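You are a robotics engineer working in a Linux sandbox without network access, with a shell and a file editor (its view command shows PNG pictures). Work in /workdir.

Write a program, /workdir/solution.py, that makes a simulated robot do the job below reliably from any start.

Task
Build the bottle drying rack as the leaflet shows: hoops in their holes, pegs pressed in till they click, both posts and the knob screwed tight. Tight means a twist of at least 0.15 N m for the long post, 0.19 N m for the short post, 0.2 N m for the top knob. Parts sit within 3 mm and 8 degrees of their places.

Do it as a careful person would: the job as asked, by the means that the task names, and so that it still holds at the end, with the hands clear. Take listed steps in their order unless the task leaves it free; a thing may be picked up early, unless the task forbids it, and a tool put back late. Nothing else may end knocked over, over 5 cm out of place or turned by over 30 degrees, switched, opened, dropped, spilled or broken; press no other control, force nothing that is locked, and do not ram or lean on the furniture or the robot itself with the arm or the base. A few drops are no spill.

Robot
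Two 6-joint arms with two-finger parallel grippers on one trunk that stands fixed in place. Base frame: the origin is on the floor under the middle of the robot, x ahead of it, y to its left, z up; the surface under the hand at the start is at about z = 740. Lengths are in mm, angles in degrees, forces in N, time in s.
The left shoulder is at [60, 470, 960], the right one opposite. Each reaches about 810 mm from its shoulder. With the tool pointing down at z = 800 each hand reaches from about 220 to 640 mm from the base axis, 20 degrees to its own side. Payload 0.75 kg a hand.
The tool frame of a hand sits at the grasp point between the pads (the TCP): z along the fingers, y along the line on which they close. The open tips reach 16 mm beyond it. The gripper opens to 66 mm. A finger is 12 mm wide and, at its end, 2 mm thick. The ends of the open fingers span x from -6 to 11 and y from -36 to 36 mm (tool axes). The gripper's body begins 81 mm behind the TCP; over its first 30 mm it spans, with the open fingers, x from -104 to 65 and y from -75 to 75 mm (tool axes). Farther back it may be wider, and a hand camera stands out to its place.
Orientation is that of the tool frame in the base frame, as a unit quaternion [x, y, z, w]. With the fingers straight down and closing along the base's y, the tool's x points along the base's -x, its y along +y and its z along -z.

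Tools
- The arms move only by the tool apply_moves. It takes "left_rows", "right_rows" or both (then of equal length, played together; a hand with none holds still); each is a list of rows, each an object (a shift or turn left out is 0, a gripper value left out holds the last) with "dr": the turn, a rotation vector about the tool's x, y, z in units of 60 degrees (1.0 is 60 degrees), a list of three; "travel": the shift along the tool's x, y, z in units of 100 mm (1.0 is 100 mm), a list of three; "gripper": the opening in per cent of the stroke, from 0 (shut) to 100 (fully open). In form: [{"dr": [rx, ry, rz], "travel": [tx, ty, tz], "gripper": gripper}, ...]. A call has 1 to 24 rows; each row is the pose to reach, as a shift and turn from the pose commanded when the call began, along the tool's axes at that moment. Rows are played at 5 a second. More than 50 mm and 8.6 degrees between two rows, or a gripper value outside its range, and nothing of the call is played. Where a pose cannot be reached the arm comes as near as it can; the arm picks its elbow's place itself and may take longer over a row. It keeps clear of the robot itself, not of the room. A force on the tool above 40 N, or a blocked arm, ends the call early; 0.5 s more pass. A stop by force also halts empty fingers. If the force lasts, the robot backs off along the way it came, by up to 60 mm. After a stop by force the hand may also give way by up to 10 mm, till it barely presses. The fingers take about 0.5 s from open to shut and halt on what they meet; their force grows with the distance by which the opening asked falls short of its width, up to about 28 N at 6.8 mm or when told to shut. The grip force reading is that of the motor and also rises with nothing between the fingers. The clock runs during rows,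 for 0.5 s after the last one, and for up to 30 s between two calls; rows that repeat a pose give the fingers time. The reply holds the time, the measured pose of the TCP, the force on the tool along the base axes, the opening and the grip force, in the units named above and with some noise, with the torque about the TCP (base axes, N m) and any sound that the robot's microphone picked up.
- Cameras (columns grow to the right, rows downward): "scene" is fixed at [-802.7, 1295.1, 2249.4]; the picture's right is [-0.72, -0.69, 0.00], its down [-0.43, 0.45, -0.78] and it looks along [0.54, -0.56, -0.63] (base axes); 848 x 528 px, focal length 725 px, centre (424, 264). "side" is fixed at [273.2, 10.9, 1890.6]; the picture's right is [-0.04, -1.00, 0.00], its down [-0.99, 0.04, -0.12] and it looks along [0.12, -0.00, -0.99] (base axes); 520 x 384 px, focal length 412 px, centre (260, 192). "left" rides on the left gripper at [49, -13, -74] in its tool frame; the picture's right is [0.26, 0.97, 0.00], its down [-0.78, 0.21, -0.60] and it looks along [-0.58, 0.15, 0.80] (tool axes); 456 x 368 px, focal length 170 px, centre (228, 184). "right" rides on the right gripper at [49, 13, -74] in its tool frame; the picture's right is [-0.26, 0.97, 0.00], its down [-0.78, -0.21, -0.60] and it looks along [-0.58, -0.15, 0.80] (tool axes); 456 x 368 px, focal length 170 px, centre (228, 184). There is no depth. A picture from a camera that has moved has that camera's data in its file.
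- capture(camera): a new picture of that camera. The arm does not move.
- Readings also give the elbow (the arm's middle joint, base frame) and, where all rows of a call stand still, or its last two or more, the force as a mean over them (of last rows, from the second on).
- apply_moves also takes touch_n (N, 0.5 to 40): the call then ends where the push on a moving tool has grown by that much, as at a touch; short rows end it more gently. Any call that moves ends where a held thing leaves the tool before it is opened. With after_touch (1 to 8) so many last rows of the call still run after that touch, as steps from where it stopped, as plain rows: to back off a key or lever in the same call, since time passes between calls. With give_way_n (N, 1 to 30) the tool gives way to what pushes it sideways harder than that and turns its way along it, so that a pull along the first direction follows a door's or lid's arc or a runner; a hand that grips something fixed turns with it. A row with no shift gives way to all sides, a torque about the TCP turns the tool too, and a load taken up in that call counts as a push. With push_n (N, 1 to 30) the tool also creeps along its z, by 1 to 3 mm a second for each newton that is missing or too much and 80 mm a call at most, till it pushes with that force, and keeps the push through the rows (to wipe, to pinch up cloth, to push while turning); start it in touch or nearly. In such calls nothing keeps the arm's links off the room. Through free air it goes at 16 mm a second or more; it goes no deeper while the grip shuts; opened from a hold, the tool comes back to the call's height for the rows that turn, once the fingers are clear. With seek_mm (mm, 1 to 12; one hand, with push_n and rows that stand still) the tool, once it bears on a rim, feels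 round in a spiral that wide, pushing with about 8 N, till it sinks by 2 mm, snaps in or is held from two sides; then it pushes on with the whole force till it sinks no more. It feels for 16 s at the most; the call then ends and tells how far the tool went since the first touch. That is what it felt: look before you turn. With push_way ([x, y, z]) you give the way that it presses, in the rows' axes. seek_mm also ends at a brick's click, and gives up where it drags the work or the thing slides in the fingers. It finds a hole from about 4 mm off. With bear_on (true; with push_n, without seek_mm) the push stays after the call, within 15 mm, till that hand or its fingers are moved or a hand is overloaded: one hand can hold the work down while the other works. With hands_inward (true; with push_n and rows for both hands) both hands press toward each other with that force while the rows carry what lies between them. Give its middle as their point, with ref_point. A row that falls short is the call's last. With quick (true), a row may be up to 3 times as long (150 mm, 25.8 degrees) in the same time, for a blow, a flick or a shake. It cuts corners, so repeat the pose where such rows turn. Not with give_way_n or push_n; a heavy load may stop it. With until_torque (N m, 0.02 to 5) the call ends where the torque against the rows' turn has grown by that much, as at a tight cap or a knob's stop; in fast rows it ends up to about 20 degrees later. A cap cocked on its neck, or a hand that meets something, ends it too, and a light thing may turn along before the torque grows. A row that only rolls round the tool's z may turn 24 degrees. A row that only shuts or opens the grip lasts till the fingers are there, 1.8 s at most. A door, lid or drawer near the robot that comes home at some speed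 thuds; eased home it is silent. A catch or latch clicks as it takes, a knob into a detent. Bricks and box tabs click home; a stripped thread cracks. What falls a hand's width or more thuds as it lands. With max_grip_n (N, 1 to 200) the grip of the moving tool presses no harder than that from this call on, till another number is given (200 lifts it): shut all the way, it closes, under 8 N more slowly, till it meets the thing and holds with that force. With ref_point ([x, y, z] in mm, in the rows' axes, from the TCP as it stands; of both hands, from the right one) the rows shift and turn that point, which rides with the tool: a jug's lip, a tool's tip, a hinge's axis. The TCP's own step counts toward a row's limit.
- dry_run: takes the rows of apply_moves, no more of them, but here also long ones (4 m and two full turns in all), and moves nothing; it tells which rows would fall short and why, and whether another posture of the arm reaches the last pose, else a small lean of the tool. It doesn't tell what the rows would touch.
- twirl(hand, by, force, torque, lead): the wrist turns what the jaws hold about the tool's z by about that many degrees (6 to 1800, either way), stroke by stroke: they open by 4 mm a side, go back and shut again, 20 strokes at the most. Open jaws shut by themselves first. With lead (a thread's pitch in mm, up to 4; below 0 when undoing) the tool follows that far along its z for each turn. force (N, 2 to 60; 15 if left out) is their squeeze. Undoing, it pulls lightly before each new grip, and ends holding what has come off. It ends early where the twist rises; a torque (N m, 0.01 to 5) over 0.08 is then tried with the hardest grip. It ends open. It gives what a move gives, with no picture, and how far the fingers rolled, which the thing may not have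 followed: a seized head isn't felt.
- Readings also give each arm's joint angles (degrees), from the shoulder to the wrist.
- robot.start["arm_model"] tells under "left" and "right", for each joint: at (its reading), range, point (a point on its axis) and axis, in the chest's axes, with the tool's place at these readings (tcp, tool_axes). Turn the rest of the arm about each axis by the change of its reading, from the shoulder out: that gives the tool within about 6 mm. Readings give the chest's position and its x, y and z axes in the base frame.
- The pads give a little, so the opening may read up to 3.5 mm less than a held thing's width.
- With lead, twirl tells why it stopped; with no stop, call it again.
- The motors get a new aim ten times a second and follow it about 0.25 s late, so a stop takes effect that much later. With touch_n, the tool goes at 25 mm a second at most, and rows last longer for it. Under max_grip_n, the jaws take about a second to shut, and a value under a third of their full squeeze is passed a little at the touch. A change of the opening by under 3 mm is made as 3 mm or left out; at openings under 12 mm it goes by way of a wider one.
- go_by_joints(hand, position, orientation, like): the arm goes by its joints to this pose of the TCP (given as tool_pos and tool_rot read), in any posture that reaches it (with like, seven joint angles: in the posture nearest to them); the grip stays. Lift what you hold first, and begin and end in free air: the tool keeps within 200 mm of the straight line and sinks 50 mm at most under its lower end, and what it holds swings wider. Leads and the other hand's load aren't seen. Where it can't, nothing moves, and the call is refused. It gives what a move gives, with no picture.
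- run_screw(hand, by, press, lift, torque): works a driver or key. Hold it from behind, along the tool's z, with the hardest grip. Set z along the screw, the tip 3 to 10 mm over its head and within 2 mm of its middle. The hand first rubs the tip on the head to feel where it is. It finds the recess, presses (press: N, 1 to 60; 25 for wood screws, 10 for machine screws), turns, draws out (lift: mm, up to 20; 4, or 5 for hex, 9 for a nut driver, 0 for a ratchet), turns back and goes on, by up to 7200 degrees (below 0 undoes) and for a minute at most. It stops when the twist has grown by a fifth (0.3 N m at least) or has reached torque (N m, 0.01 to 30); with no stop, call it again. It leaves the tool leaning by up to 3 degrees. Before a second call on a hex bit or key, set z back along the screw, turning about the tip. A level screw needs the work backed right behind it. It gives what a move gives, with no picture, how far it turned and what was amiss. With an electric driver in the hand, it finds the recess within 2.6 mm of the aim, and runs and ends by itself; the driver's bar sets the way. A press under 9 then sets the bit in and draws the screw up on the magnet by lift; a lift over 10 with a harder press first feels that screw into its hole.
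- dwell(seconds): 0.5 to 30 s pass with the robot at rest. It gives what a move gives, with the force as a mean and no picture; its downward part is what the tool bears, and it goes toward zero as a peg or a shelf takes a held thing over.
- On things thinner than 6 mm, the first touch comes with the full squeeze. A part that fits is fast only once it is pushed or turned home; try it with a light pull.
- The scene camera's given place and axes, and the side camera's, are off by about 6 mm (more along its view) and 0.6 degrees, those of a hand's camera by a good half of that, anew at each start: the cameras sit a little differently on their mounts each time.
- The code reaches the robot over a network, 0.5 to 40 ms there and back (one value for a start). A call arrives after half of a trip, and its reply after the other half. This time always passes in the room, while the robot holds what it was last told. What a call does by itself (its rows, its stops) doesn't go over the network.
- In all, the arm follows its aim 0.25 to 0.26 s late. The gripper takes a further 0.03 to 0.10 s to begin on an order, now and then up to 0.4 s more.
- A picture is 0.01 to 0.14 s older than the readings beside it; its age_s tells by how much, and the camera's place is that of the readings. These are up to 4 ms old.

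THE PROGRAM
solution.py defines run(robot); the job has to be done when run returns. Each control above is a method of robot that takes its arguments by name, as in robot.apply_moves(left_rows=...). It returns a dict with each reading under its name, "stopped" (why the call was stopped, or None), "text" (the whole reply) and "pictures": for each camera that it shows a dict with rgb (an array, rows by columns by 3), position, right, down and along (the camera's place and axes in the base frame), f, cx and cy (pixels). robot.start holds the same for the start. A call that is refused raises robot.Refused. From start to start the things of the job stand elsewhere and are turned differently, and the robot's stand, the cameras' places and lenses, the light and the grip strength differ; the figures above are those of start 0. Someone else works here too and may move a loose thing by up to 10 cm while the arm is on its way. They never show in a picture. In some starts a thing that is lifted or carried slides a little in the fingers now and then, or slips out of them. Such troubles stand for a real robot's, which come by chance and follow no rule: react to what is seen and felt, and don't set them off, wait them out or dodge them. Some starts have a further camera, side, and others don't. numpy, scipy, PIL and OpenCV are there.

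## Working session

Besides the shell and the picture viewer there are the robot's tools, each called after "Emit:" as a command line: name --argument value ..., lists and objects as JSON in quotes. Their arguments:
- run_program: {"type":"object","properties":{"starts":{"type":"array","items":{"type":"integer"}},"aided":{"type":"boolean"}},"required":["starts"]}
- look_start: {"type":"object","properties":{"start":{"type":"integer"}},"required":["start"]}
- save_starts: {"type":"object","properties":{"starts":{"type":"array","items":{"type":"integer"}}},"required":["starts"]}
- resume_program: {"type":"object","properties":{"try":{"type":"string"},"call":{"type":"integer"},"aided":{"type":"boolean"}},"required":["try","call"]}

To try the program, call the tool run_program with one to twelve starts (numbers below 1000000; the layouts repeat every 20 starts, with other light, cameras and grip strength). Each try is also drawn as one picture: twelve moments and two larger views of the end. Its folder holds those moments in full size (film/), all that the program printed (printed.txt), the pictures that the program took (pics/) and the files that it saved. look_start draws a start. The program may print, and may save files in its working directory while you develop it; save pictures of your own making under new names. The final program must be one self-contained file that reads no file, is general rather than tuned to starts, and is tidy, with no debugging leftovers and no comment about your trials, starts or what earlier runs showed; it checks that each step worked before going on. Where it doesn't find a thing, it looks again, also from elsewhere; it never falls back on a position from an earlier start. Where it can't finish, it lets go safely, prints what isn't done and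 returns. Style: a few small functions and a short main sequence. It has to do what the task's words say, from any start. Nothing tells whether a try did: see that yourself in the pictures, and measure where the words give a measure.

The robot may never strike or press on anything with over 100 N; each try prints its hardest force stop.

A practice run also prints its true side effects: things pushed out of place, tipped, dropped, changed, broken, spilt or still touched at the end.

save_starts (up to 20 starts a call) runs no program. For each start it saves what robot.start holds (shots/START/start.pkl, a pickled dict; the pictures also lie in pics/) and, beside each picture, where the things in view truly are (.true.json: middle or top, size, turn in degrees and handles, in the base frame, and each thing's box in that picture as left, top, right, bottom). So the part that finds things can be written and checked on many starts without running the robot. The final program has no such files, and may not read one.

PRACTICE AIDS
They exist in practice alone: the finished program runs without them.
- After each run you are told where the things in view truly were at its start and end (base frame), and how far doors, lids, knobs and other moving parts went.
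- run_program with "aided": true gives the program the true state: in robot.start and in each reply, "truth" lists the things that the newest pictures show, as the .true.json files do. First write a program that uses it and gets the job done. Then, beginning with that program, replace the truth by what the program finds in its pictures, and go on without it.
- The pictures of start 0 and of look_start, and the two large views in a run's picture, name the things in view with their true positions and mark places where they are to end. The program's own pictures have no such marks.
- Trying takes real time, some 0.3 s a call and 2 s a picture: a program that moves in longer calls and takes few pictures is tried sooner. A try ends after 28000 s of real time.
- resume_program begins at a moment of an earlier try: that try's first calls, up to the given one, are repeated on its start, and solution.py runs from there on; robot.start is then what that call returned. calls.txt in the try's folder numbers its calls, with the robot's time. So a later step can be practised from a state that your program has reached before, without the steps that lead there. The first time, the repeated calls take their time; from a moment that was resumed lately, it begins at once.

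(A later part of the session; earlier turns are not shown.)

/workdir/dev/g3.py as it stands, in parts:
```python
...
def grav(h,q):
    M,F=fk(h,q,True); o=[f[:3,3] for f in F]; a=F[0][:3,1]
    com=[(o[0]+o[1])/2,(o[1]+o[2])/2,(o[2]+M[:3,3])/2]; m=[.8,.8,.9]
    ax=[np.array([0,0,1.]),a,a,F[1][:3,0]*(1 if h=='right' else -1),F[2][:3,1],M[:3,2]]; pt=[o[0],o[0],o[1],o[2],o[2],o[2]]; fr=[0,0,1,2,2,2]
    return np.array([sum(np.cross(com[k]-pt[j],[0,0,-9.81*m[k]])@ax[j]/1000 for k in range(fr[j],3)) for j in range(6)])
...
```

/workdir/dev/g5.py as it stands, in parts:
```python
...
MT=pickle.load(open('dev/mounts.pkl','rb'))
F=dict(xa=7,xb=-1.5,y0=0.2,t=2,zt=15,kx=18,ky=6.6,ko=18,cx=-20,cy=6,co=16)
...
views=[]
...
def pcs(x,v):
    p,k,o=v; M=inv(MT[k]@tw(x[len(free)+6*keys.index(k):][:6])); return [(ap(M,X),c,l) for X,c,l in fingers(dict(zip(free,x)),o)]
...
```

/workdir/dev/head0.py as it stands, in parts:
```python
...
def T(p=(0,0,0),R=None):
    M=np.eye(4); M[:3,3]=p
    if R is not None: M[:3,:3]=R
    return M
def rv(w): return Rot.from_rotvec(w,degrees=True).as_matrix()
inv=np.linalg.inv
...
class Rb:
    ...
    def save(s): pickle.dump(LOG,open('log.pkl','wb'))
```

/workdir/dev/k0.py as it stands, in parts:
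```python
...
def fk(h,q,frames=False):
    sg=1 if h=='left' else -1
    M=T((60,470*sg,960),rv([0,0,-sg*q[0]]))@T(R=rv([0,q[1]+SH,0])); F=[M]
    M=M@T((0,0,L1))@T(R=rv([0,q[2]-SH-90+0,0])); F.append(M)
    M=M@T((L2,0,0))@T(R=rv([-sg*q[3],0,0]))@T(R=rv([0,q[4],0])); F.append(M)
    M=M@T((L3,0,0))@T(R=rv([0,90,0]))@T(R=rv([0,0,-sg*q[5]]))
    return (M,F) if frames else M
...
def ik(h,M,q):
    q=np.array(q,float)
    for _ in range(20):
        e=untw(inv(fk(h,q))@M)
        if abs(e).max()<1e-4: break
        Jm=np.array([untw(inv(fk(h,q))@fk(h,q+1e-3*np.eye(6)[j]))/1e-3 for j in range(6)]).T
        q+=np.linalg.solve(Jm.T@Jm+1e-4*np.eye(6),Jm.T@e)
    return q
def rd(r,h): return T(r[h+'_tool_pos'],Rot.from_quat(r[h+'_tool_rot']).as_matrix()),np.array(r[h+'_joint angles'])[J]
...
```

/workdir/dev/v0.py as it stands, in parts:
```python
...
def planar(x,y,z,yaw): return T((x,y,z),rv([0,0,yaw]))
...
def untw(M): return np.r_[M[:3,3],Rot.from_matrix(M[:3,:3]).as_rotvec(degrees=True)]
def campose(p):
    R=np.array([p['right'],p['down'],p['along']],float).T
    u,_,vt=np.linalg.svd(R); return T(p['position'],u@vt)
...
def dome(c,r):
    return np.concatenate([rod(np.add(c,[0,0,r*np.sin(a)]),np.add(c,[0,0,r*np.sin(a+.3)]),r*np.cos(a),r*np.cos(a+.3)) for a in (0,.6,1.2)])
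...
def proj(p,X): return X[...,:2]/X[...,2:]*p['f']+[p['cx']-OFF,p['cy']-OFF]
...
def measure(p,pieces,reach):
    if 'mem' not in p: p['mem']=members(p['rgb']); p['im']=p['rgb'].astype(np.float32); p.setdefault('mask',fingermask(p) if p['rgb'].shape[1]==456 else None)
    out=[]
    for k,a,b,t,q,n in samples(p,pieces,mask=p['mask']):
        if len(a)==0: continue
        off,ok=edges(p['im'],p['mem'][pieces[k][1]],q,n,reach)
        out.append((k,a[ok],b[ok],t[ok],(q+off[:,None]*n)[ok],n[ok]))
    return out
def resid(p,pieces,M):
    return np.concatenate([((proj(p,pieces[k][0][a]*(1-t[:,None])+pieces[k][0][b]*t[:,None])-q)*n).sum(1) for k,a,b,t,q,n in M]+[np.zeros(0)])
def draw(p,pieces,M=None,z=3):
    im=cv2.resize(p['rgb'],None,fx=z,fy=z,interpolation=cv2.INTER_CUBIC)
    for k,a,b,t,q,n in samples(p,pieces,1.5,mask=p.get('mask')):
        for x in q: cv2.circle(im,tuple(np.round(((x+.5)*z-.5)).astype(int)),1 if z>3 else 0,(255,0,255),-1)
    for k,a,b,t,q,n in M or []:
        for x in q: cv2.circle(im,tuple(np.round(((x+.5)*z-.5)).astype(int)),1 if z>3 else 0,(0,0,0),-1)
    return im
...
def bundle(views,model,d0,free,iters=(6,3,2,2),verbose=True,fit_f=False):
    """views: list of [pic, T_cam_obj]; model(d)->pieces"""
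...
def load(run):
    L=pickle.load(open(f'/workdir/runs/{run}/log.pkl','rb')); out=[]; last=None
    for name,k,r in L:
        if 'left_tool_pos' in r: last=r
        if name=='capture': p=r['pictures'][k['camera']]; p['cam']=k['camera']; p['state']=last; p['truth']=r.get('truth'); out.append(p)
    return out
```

View /workdir/view/a.png

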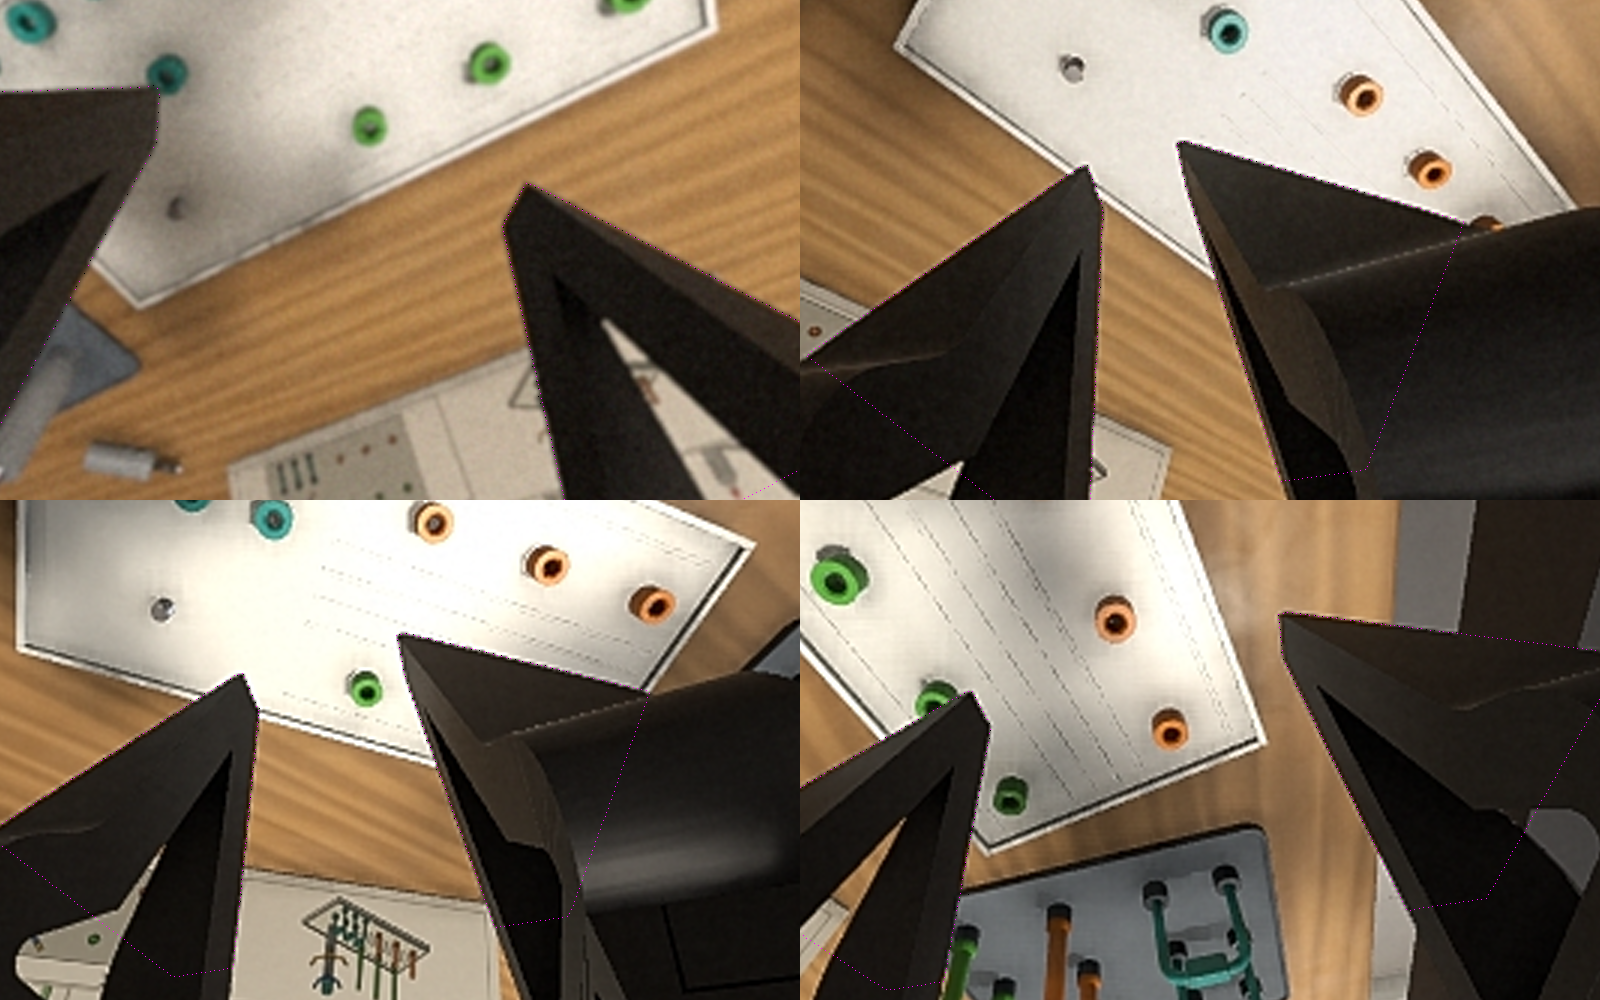

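```bash
cd /workdir; cat > dev/g6.py <<'E'
exec(open('/workdir/dev/g5.py').read().split('for reach in')[0])
data=pickle.load(open('dev/armdata.pkl','rb'))
F.update(xa=7.5,xb=-2,y0=.08,t=2,zt=15.5,kx=18.5,ko=23.9,cx=-20,cy=5.05); x[:len(free)]=[F[k] for k in free]
nf=len(free); x=np.r_[x,np.zeros(24+6)]
HE={k:[(ik(k[1],*rd(s,k[1])),M) for h,s,C,M in data[k[0]][1] if h==k[1]] for k in keys}
def he(x):
    out=[]
    for i,k in enumerate(keys):
        b=x[nf+48+3*(i//2):][:3]; W=data[k[0]][0]@tw([b[0],b[1],0,0,0,b[2]]); off=x[nf+24+6*i:][:6]; mt=MT[k]@tw(x[nf+6*i:][:6])
        out+=[untw(inv(W@inv(M))@fk(k[1],q+off)@mt)/[.5,.5,.3,.1,.1,.08] for q,M in HE[k][5:]]
    return np.r_[np.ravel(out),x[nf+48:]/.4,x[nf+24:nf+48]/2,(x[nf:nf+24].reshape(4,6)/[5,5,5,.3,.3,.3]).ravel(),(x[:nf]-[F[k] for k in free])*.1]
x[nf+24:nf+48]=least_squares(lambda y:he(np.r_[x[:nf+24],y,np.zeros(6)]),np.zeros(24)).x
for reach in (5,3,2,2):
    Ms=[]
    for v in views:
        m=measure(v[0],pcs(x,v),reach)
        Ms.append([tuple([k]+[e[((a<4)|(b<4))&(np.where(a<4,t,1-t)<.8)|(a<4)&(b<4)] for e in (a,b,t,q,n)]) for k,a,b,t,q,n in m])
    g=lambda x: np.concatenate([resid(v[0],pcs(x,v),m) for v,m in zip(views,Ms)])
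    for it in range(2):
        w=1/np.sqrt(1+(g(x)/(.2*reach))**2)
        x=least_squares(lambda x:np.r_[g(x)*w,he(x)],x,max_nfev=3).x
    print(reach,np.median(abs(g(x))).round(2),he(x).std().round(2),{k:round(float(a),2) for k,a in zip(free,x)})
print(x[nf:nf+24].reshape(4,6)); print(x[nf+24:nf+48].reshape(4,6),x[nf+48:])
MT2={k:MT[k]@tw(x[nf+6*i:][:6]) for i,k in enumerate(keys)}
for k in keys: print(untw(MT2[k]))
E
time python3 dev/g6.py
cat > dev/g7.py <<'E'
import sys; sys.path.insert(0,'/workdir/dev')
from g2 import *
# insert: frame = truth frame (yaw), x along rows
DI=dict(hy=-70,oy=25,gy=95,dx=70,z0=18,cz=23,cz2=28,cr=9,pr=6.5,oz=93,gz=148,lr=4,hw=25,hz=74,cx=10,bl=16,bw=6,b0=68,b1=80,L=110,W=127.5,mz=5)
def peg(d,top,c):
    return [(rod((0,0,d['z0']),(0,0,d['cz']),d['cr']),c,1),(rod((0,0,d['cz']),(0,0,d['cz2']),d['cr'],d['pr']),c,1),(np.r_[rod((0,0,d['cz']),(0,0,top-d['pr']),d['pr']),dome((0,0,top-d['pr']),d['pr'])],c,1)]
def hoop(d):
    P=[(box((-d['bw'],-d['bl'],d['b0']),(d['bw'],d['bl'],d['b1'])),'teal',1)]
    for s in (-1,1):
        k=d['cx']; pts=[(0,s*d['hw'],18)]+[(0,s*(d['hw']-k+k*np.cos(a)),d['hz']-k+k*np.sin(a)) for a in np.radians([0,30,60,90])]+[(0,s*10,d['hz'])]
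        P+=[(rod(a,b,d['lr'],n=16),'teal',1) for a,b in zip(pts,pts[1:])]
    return P
def ins(d):
    P=[(np.concatenate([rod((sx*(d['L']-12),sy*(d['W']-12),0),(sx*(d['L']-12),sy*(d['W']-12),d['mz']),12) for sx in (-1,1) for sy in (-1,1)]),'mat',0)]
    for i in (-1,0,1):
        P+=[(X+[i*d['dx'],d['hy'],0],c,l) for X,c,l in hoop(d)]+[(X+[i*d['dx'],d['oy'],0],c,l) for X,c,l in peg(d,d['oz'],'orange')]+[(X+[i*d['dx'],d['gy'],0],c,l) for X,c,l in peg(d,d['gz'],'green')]
    return P
if __name__=='__main__':
    pics=load('003_start0'); W=planar(422,370,740,-109); views=[]
    for i in (12,13,14):
        p=pics[i]; Cr=campose(p); C=T(Cr[:3,3]+[-7,-3,0],rv([-3.5,.5,2.2])@Cr[:3,:3]); views.append([p,inv(C)@W])
    for i in (17,5,9,2,10,15):
        p=pickle.load(open(f'shots/{i}/start.pkl','rb'))['pictures']['scene']; t=[t for t in json.load(open(f'shots/{i}/pics/000_scene.true.json'))['things'] if t['name']=='peg insert'][0]
        views.append([p,inv(campose(p))@planar(*t['centre'][:2],740,t['yaw'])])
    bundle(views,ins,DI,[],(14,10,8,6,4,3))
    d,Ms=bundle(views,ins,DI,[k for k in DI if k not in('dx','gz','oy')],(4,3,2,2,2))
    P=ins(d); f=lambda i,z:draw(views[i][0],[(ap(views[i][1],X),c,l) for X,c,l in P],z=z)
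    save(np.hstack([f(1,3)[:1000,350:1200],f(3,3)[584:1584,1150:2150]]))
E
python3 dev/g7.py | tail -2
```

```text
5 0.13 0.81 {'xa': 8.03, 'xb': -1.78, 'y0': 0.12, 't': 2.11, 'zt': 15.93, 'kx': 18.64, 'ky': 6.6, 'ko': 24.45, 'cx': -20.2, 'cy': 5.13, 'co': 16.0}
3 0.12 0.81 {'xa': 8.09, 'xb': -1.8, 'y0': 0.12, 't': 1.95, 'zt': 15.88, 'kx': 18.61, 'ky': 6.6, 'ko': 24.46, 'cx': -20.12, 'cy': 5.1, 'co': 16.0}
2 0.12 0.81 {'xa': 8.11, 'xb': -1.78, 'y0': 0.11, 't': 1.92, 'zt': 15.85, 'kx': 18.6, 'ky': 6.6, 'ko': 24.47, 'cx': -20.09, 'cy': 5.08, 'co': 16.0}
2 0.12 0.81 {'xa': 8.11, 'xb': -1.78, 'y0': 0.11, 't': 1.92, 'zt': 15.86, 'kx': 18.6, 'ky': 6.6, 'ko': 24.47, 'cx': -20.09, 'cy': 5.09, 'co': 16.0}
[[-0.39 -0.05 -0.36  0.    0.21 -0.3 ]
 [ 0.51 -0.   -0.07  0.01 -0.07  0.14]
 [ 0.12  0.94 -1.09  0.04 -0.11  0.08]
 [-0.18 -1.46  2.02 -0.07 -0.04  0.1 ]]
[[-0.52 -0.22  0.07  1.21  0.24  1.59]
 [-0.25  0.11 -0.34  0.82  0.47 -2.59]
 [-0.18 -0.52  0.62  1.65 -1.43 -0.47]
 [-1.9   0.09 -0.31  2.95  2.56  3.14]] [-0.11 -0.31  0.21  1.57 -1.28 -0.89]
[ 42.65 -13.17 -67.16 -31.03 -23.54  72.13]
[ 48.78  10.97 -71.02 -25.91 -33.26 100.88]
[ 52.04 -15.52 -75.96 -31.09 -24.07  72.65]
[ 52.96  15.45 -81.22 -25.8  -33.56 101.04]
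2 4361 med 0.175 {'hy': -69.97, 'gy': 95.23, 'z0': 18.27, 'cz': 18.25, 'cz2': 34.46, 'cr': 8.98, 'pr': 6.17, 'oz': 93.46, 'lr': 3.58, 'hw': 24.93, 'hz': 74.27, 'cx': 9.62, 'bl': 11.93, 'bw': 5.6, 'b0': 67.91, 'b1': 78.29, 'L': 108.42, 'W': 126.54, 'mz': 9.01}
2 4344 med 0.176 {'hy': -69.97, 'gy': 95.24, 'z0': 18.27, 'cz': 18.12, 'cz2': 37.41, 'cr': 8.95, 'pr': 6.17, 'oz': 93.45, 'lr': 3.58, 'hw': 24.94, 'hz': 74.34, 'cx': 9.79, 'bl': 11.9, 'bw': 5.59, 'b0': 67.9, 'b1': 78.31, 'L': 108.43, 'W': 126.55, 'mz': 8.99}
real	0m22.409s
user	0m24.902s
sys	0m0.396s
```

View /workdir/view/a.png

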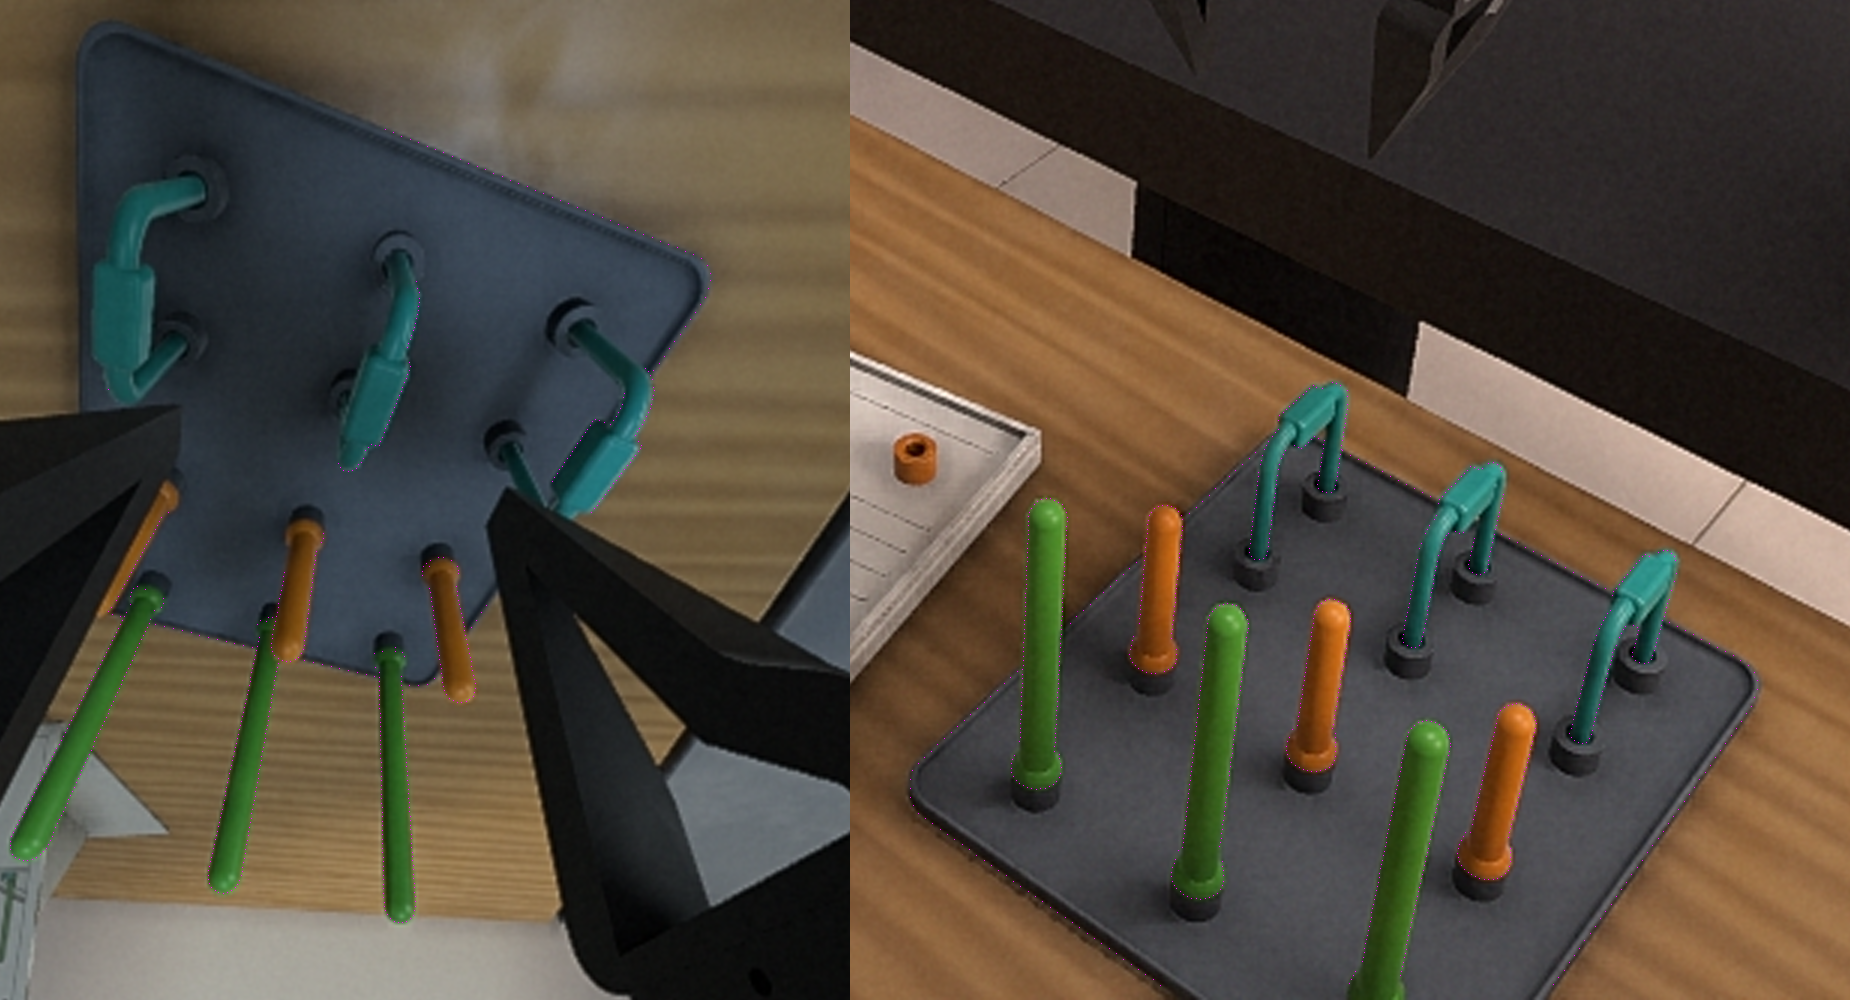

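```bash
cd /workdir
cat > dev/g8.py <<'E'
import sys; sys.path.insert(0,'/workdir/dev')
from g2 import *
def crown(c):
  def m(d):
    P=[(rod((0,0,0),(0,0,d['hh']),d['hr']),c,1)]
    for a in np.radians([45,135,225,315]):
        u=np.array([np.cos(a),np.sin(a),0]); Z=np.array([0,0,1.])
        pts=[u*12+Z*d['z0'],u*d['r1']+Z*d['z1'],u*d['r2']+Z*d['z2']]
        P+=[(rod(a,b,d['ar'],n=16),c,1) for a,b in zip(pts,pts[1:])]
    return P
  return m
post=lambda d:[(rod((0,0,0),(0,0,d['h']),d['r']),'any',1),(rod((0,0,d['h']),(0,0,d['top']),d['sr']),'any',1)]
knob=lambda d:[(np.r_[rod((0,0,0),(0,0,d['h']),d['r']),rod((0,0,d['h']),(0,0,d['top']),d['r2'])],'teal',1)]
pics=load('003_start0')
def cam(p): Cr=campose(p); return T(Cr[:3,3]+[-4.5,0,0],rv([3.7,-.3,-1.2])@Cr[:3,:3])
def views(W,ids,m,d,col):
    V=[]
    for i in ids:
        p=pics[i]; M=inv(cam(p))@W; best=None
        for dx in range(-15,16,3):
            for dy in range(-15,16,3):
                M2=inv(cam(p))@T((dx,dy,0))@W; Ms=measure(p,[(ap(M2,X),c,l) for X,c,l in m(d)],2); n=sum(len(e[1]) for e in Ms)
                if best is None or n>best[0]: best=(n,M2)
        V.append([p,best[1]])
    return V
ims=[]
def go(W,ids,m,d,free,col=None):
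    V=views(W,ids,m,d,col); bundle(V,m,d,[],(5,3),verbose=False); d,Ms=bundle(V,m,d,free,(4,3,2,2),verbose=False); print({k:round(float(v),1) for k,v in d.items()})
    for p,M in V[:2]:
        im=draw(p,[(ap(M,X),c,l) for X,c,l in m(d)],z=3); u=(proj(p,ap(M,[0,0,d.get('top',20)/2]))*3).astype(int); u=np.clip(u,200,[456*3-200,368*3-200]); ims.append(im[u[1]-200:u[1]+200,u[0]-190:u[0]+190])
    print('   ',[np.round(untw(cam(p)@M)[:3]) for p,M in V])
go(planar(385,-275,745,-90),(6,7,5,9,10),crown('yellow'),dict(hh=12,hr=15,z0=6,r1=38,z1=8,r2=54.5,z2=30,ar=3.3),['hh','hr','z0','r1','z1','z2','ar'])
go(planar(417,-370,745,78),(7,10,5,9),crown('blue'),dict(hh=12,hr=15,z0=6,r1=28,z1=8,r2=40.5,z2=30,ar=3.3),['hh','hr','z0','r1','z1','z2','ar'])
go(planar(525,-245,745,0),(9,10,5,6),post,dict(h=100,r=13,top=119,sr=4),['h','r','sr'])
go(T((363,-499,753),rv([0,0,149])@rv([0,90,0]))@T((0,0,-39.5)),(8,7,5),post,dict(h=55,r=13,top=79,sr=4),['h','r','sr'])
go(planar(465,-241,745,0),(9,6,10,0,1),knob,dict(h=26,r=16,top=32,r2=10),['h','top','r2'])
save(np.vstack([np.hstack(ims[0::2]),np.hstack(ims[1::2])]))
E
python3 dev/g8.py
```

```text
{'hh': 14.6, 'hr': 16.7, 'z0': 5.6, 'r1': 40.9, 'z1': 7.4, 'r2': 54.5, 'z2': 31.3, 'ar': 3.6}
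    [array([ 383., -275.,  734.]), array([ 378., -269.,  736.]), array([ 381., -274.,  731.]), array([ 380., -274.,  735.]), array([ 377., -266.,  741.])]
{'hh': 14.0, 'hr': 16.7, 'z0': 5.2, 'r1': 27.2, 'z1': 6.2, 'r2': 40.5, 'z2': 30.0, 'ar': 3.5}
    [array([ 414., -368.,  734.]), array([ 411., -363.,  736.]), array([ 417., -374.,  727.]), array([ 415., -373.,  733.])]
{'h': 99.1, 'r': 13.2, 'top': 119.0, 'sr': 3.9}
    [array([ 524., -242.,  737.]), array([ 521., -235.,  739.]), array([ 524., -241.,  733.]), array([ 525., -241.,  750.])]
{'h': 55.2, 'r': 13.7, 'top': 79.0, 'sr': 3.5}
    [array([ 393., -514.,  743.]), array([ 394., -520.,  745.]), array([ 398., -532.,  735.])]
{'h': 27.4, 'r': 16.0, 'top': 33.3, 'r2': 10.8}
    [array([ 462., -240.,  739.]), array([ 461., -239.,  739.]), array([ 458., -240.,  749.]), array([ 468., -244.,  741.]), array([ 468., -243.,  741.])]
```

View /workdir/view/a.png

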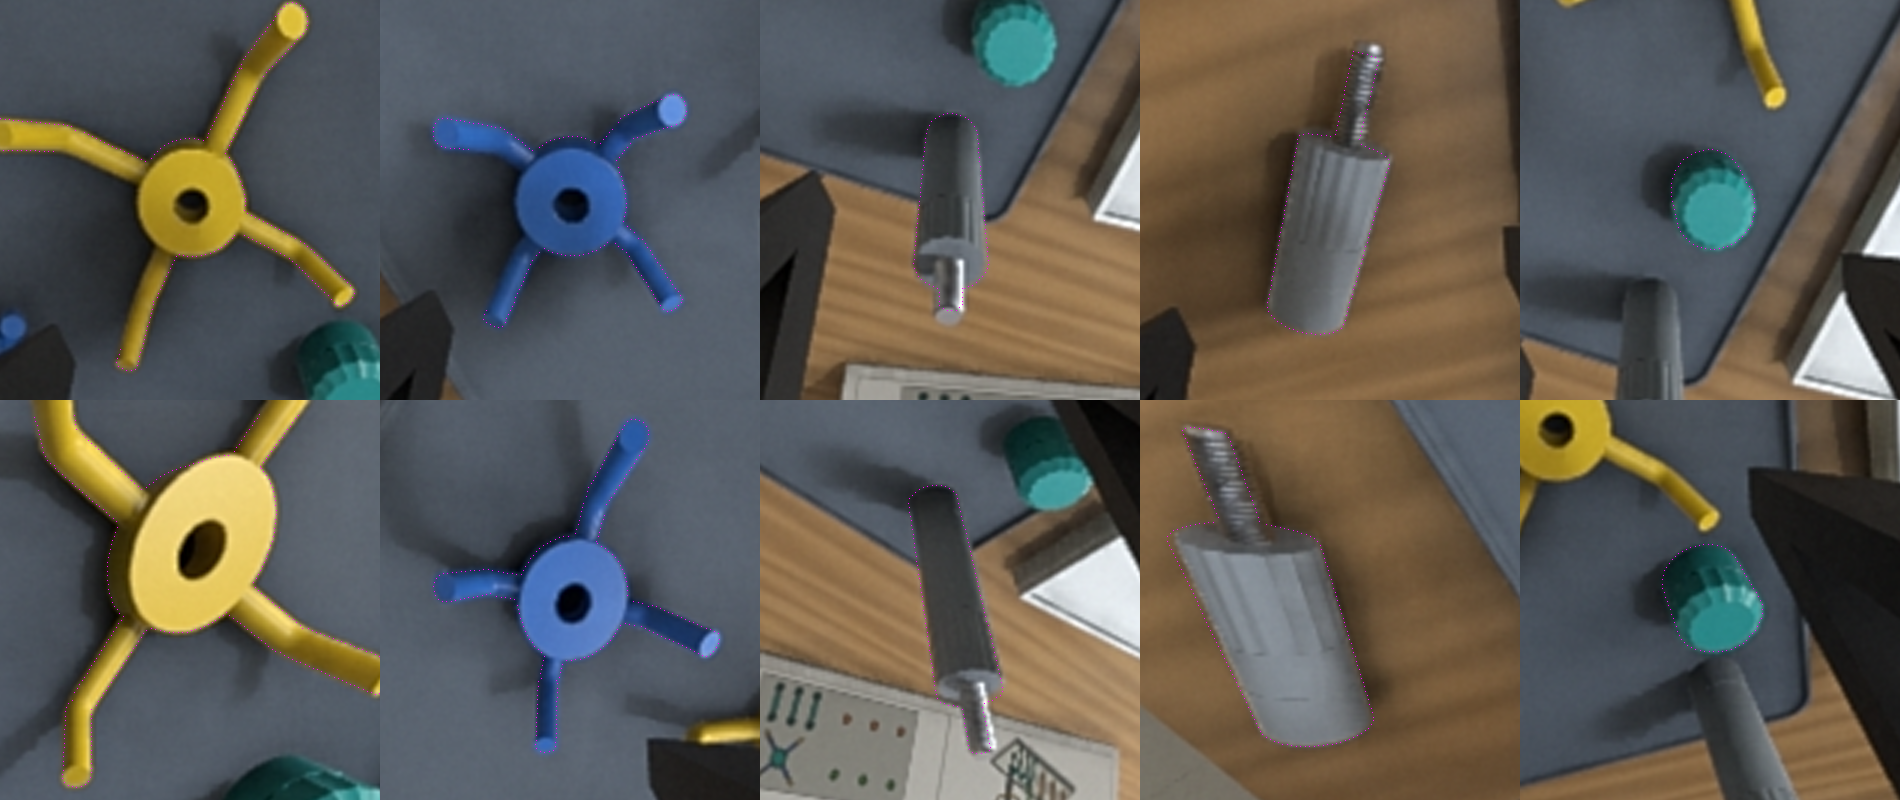

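```bash
cd /workdir
cat > dev/k1.py <<'E'
import sys; sys.path.insert(0,'/workdir/dev')
from g3 import *
for run in ('004_start4','004_start13'):
  L=pickle.load(open(f'runs/{run}/log.pkl','rb'))
  for h in ('right','left'):
    qp=None; rows=[]
    for n,k,r in L[1:]:
        if 'left_tool_pos' not in r: continue
        M,q=rd(r,h); q=ik(h,M,q); qc=ik(h,r['cmd'][h],q)
        if qp is not None and h+'_rows' in k and q[2]>30: rows.append((q-qp,qc-q,grav(h,q),q))
        qp=q
    dq,cq,g,Q=map(np.array,zip(*rows)); print(run,h)
    for j in range(6):
        m=abs(dq[:,j])>(.25 if j!=3 else .15); s=np.sign(dq[m,j])
        A=np.c_[np.ones(m.sum()),s]; x=np.linalg.lstsq(A,cq[m,j],rcond=None)[0]
        txt=f' j{j} n={m.sum()} mid,b={x} rms={np.std(A@x-cq[m,j]):.2f}'
        if j in(1,2,4):
            A=np.c_[g[m,j],s,s*g[m,j]]; x=np.linalg.lstsq(A,cq[m,j],rcond=None)[0]; txt+=f' | g,s,sg={x} rms={np.std(A@x-cq[m,j]):.2f} grange={g[m,j].min():.1f},{g[m,j].max():.1f}'
        print(txt)
E
python3 dev/k1.py
```

```text
004_start4 right
 j0 n=16 mid,b=[0.08 0.14] rms=0.22
 j1 n=22 mid,b=[-1.2   0.74] rms=0.42 | g,s,sg=[-0.15 -0.33  0.13] rms=0.34 grange=4.0,9.8
 j2 n=36 mid,b=[-0.62  0.5 ] rms=0.45 | g,s,sg=[-0.16 -3.47  1.06] rms=0.40 grange=3.6,4.2
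 j3 n=10 mid,b=[-0.04 -0.14] rms=0.11
 j4 n=41 mid,b=[-0.01  0.13] rms=0.32 | g,s,sg=[0.81 0.08 1.63] rms=0.24 grange=-0.0,0.5
 j5 n=19 mid,b=[0.09 0.35] rms=0.24
004_start4 left
 j0 n=18 mid,b=[0.   0.18] rms=0.15
 j1 n=23 mid,b=[-1.06  0.71] rms=0.29 | g,s,sg=[-0.14  0.24  0.07] rms=0.23 grange=4.0,9.3
 j2 n=36 mid,b=[-0.66  0.44] rms=0.39 | g,s,sg=[-0.18  0.84 -0.11] rms=0.39 grange=3.3,4.1
 j3 n=11 mid,b=[-0.01 -0.12] rms=0.08
 j4 n=35 mid,b=[0.11 0.13] rms=0.28 | g,s,sg=[-4.56  0.03 -4.35] rms=0.28 grange=-0.0,0.4
 j5 n=21 mid,b=[0.02 0.37] rms=0.20
004_start13 right
 j0 n=18 mid,b=[-0.05  0.15] rms=0.14
 j1 n=19 mid,b=[-1.05  0.72] rms=0.33 | g,s,sg=[-0.14 -0.38  0.15] rms=0.23 grange=4.0,9.5
 j2 n=39 mid,b=[-0.7   0.52] rms=0.32 | g,s,sg=[-0.19 -0.43  0.26] rms=0.32 grange=3.4,4.0
 j3 n=9 mid,b=[ 0.   -0.15] rms=0.14
 j4 n=38 mid,b=[0.11 0.08] rms=0.32 | g,s,sg=[-1.77  0.04 -0.79] rms=0.26 grange=-0.0,0.5
 j5 n=19 mid,b=[-0.01  0.38] rms=0.17
004_start13 left
 j0 n=19 mid,b=[-0.08  0.14] rms=0.14
 j1 n=20 mid,b=[-1.07  0.58] rms=0.39 | g,s,sg=[-0.13  0.09  0.07] rms=0.35 grange=4.0,9.4
 j2 n=36 mid,b=[-0.62  0.43] rms=0.25 | g,s,sg=[-0.17 -0.76  0.32] rms=0.25 grange=3.6,4.1
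 j3 n=6 mid,b=[ 0.06 -0.15] rms=0.04
 j4 n=39 mid,b=[-0.03  0.1 ] rms=0.16 | g,s,sg=[1.26 0.14 1.34] rms=0.16 grange=-0.0,0.4
 j5 n=19 mid,b=[0.01 0.39] rms=0.20
```

```bash
cd /workdir; cat > dev/k2.py <<'E'
import sys; sys.path.insert(0,'/workdir/dev')
from g3 import *
def jt(h,q,F,Tq):
    M=fk(h,q); out=[]
    for j in range(6):
        M2=fk(h,q+1e-3*np.eye(6)[j]); v=(M2[:3,3]-M[:3,3])/1000/np.radians(1e-3); w=Rot.from_matrix(M2[:3,:3]@M[:3,:3].T).as_rotvec()/np.radians(1e-3)
        out.append(v@F+w@Tq)
    return np.array(out)
for run in ('004_start4','004_start13'):
  L=pickle.load(open(f'runs/{run}/log.pkl','rb'))
  for h in ('right','left'):
    rows=[]
    for n,k,r in L[1:]:
        if 'left_tool_pos' not in r: continue
        M,q=rd(r,h); q=ik(h,M,q); qc=ik(h,r['cmd'][h],q)
        if h+'_rows' in k and q[2]>45: rows.append((jt(h,q,r[h+'_contact_force'],r[h+'_torque']),qc-q,grav(h,q),q))
    tq,cq,g,Q=map(np.array,zip(*rows)); print(run,h)
    for j in range(6):
        A=np.c_[tq[:,j],g[:,j] if j in (1,2,4) else np.ones(len(g))]; x=np.linalg.lstsq(A,cq[:,j],rcond=None)[0]
        print(f' j{j} tau,g={x} rms={np.std(A@x-cq[:,j]):.2f} of {cq[:,j].std():.2f} tau range {tq[:,j].min():.2f} {tq[:,j].max():.2f}')
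print([r['text'] for n,k,r in L if n=='dwell'][0])
E
python3 dev/k2.py | grep -v -e left_ -e chest
```

```text
004_start4 right
 j0 tau,g=[-0.36  0.08] rms=0.23 of 0.24 tau range -0.42 0.57
 j1 tau,g=[ 0.15 -0.15] rms=0.61 of 0.60 tau range -1.25 1.13
 j2 tau,g=[-0.32 -0.15] rms=0.33 of 0.49 tau range -2.13 1.73
 j3 tau,g=[ 0.19 -0.02] rms=0.10 of 0.10 tau range -0.21 0.21
 j4 tau,g=[ 0.12 -0.47] rms=0.23 of 0.26 tau range -1.50 1.22
 j5 tau,g=[-4.45  0.03] rms=0.24 of 0.29 tau range -0.07 0.07
004_start4 left
 j0 tau,g=[-0.34 -0.03] rms=0.20 of 0.22 tau range -0.73 0.58
 j1 tau,g=[ 0.33 -0.13] rms=0.62 of 0.61 tau range -0.80 1.12
 j2 tau,g=[-0.33 -0.16] rms=0.36 of 0.51 tau range -1.66 1.88
 j3 tau,g=[0.01 0.02] rms=0.09 of 0.09 tau range -0.32 0.29
 j4 tau,g=[ 0.11 -1.11] rms=0.25 of 0.26 tau range -1.16 1.40
 j5 tau,g=[-4.66 -0.08] rms=0.23 of 0.30 tau range -0.08 0.08
004_start13 right
 j0 tau,g=[-0.13 -0.04] rms=0.20 of 0.20 tau range -0.65 0.44
 j1 tau,g=[ 0.02 -0.13] rms=0.60 of 0.59 tau range -0.68 1.16
 j2 tau,g=[-0.36 -0.18] rms=0.28 of 0.46 tau range -1.64 1.66
 j3 tau,g=[0.1  0.05] rms=0.09 of 0.09 tau range -0.23 0.15
 j4 tau,g=[ 0.07 -1.48] rms=0.18 of 0.24 tau range -1.31 1.13
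 j5 tau,g=[-6.15 -0.1 ] rms=0.19 of 0.30 tau range -0.07 0.08
004_start13 left
 j0 tau,g=[-0.22 -0.02] rms=0.19 of 0.20 tau range -0.54 0.61
 j1 tau,g=[ 0.27 -0.15] rms=0.56 of 0.57 tau range -0.77 1.13
 j2 tau,g=[-0.33 -0.15] rms=0.22 of 0.42 tau range -1.96 1.94
 j3 tau,g=[0.04 0.05] rms=0.07 of 0.07 tau range -0.18 0.28
 j4 tau,g=[ 0.05 -0.37] rms=0.17 of 0.18 tau range -1.30 1.14
 j5 tau,g=[-6.49 -0.  ] rms=0.19 of 0.31 tau range -0.08 0.12
t: 86.6
right_tool_pos: [376.8, -73.9, 865.9]
right_tool_rot: [-0.421, 0.907, -0.007, -0.012]
right_contact_force: [-0.2, -0.5, -0.9]
right_mean force: [-0.44, -0.37, -0.41]
right_torque: [0.0, -0.01, -0.01]
right_opening: 65.9
right_gripper_force: 0.1
right_joint angles: [51.4, 37.3, 0.0, 71.6, -0.1, 72.8, 1.5]
right_elbow: [203.1, -291.0, 1163.2]
```

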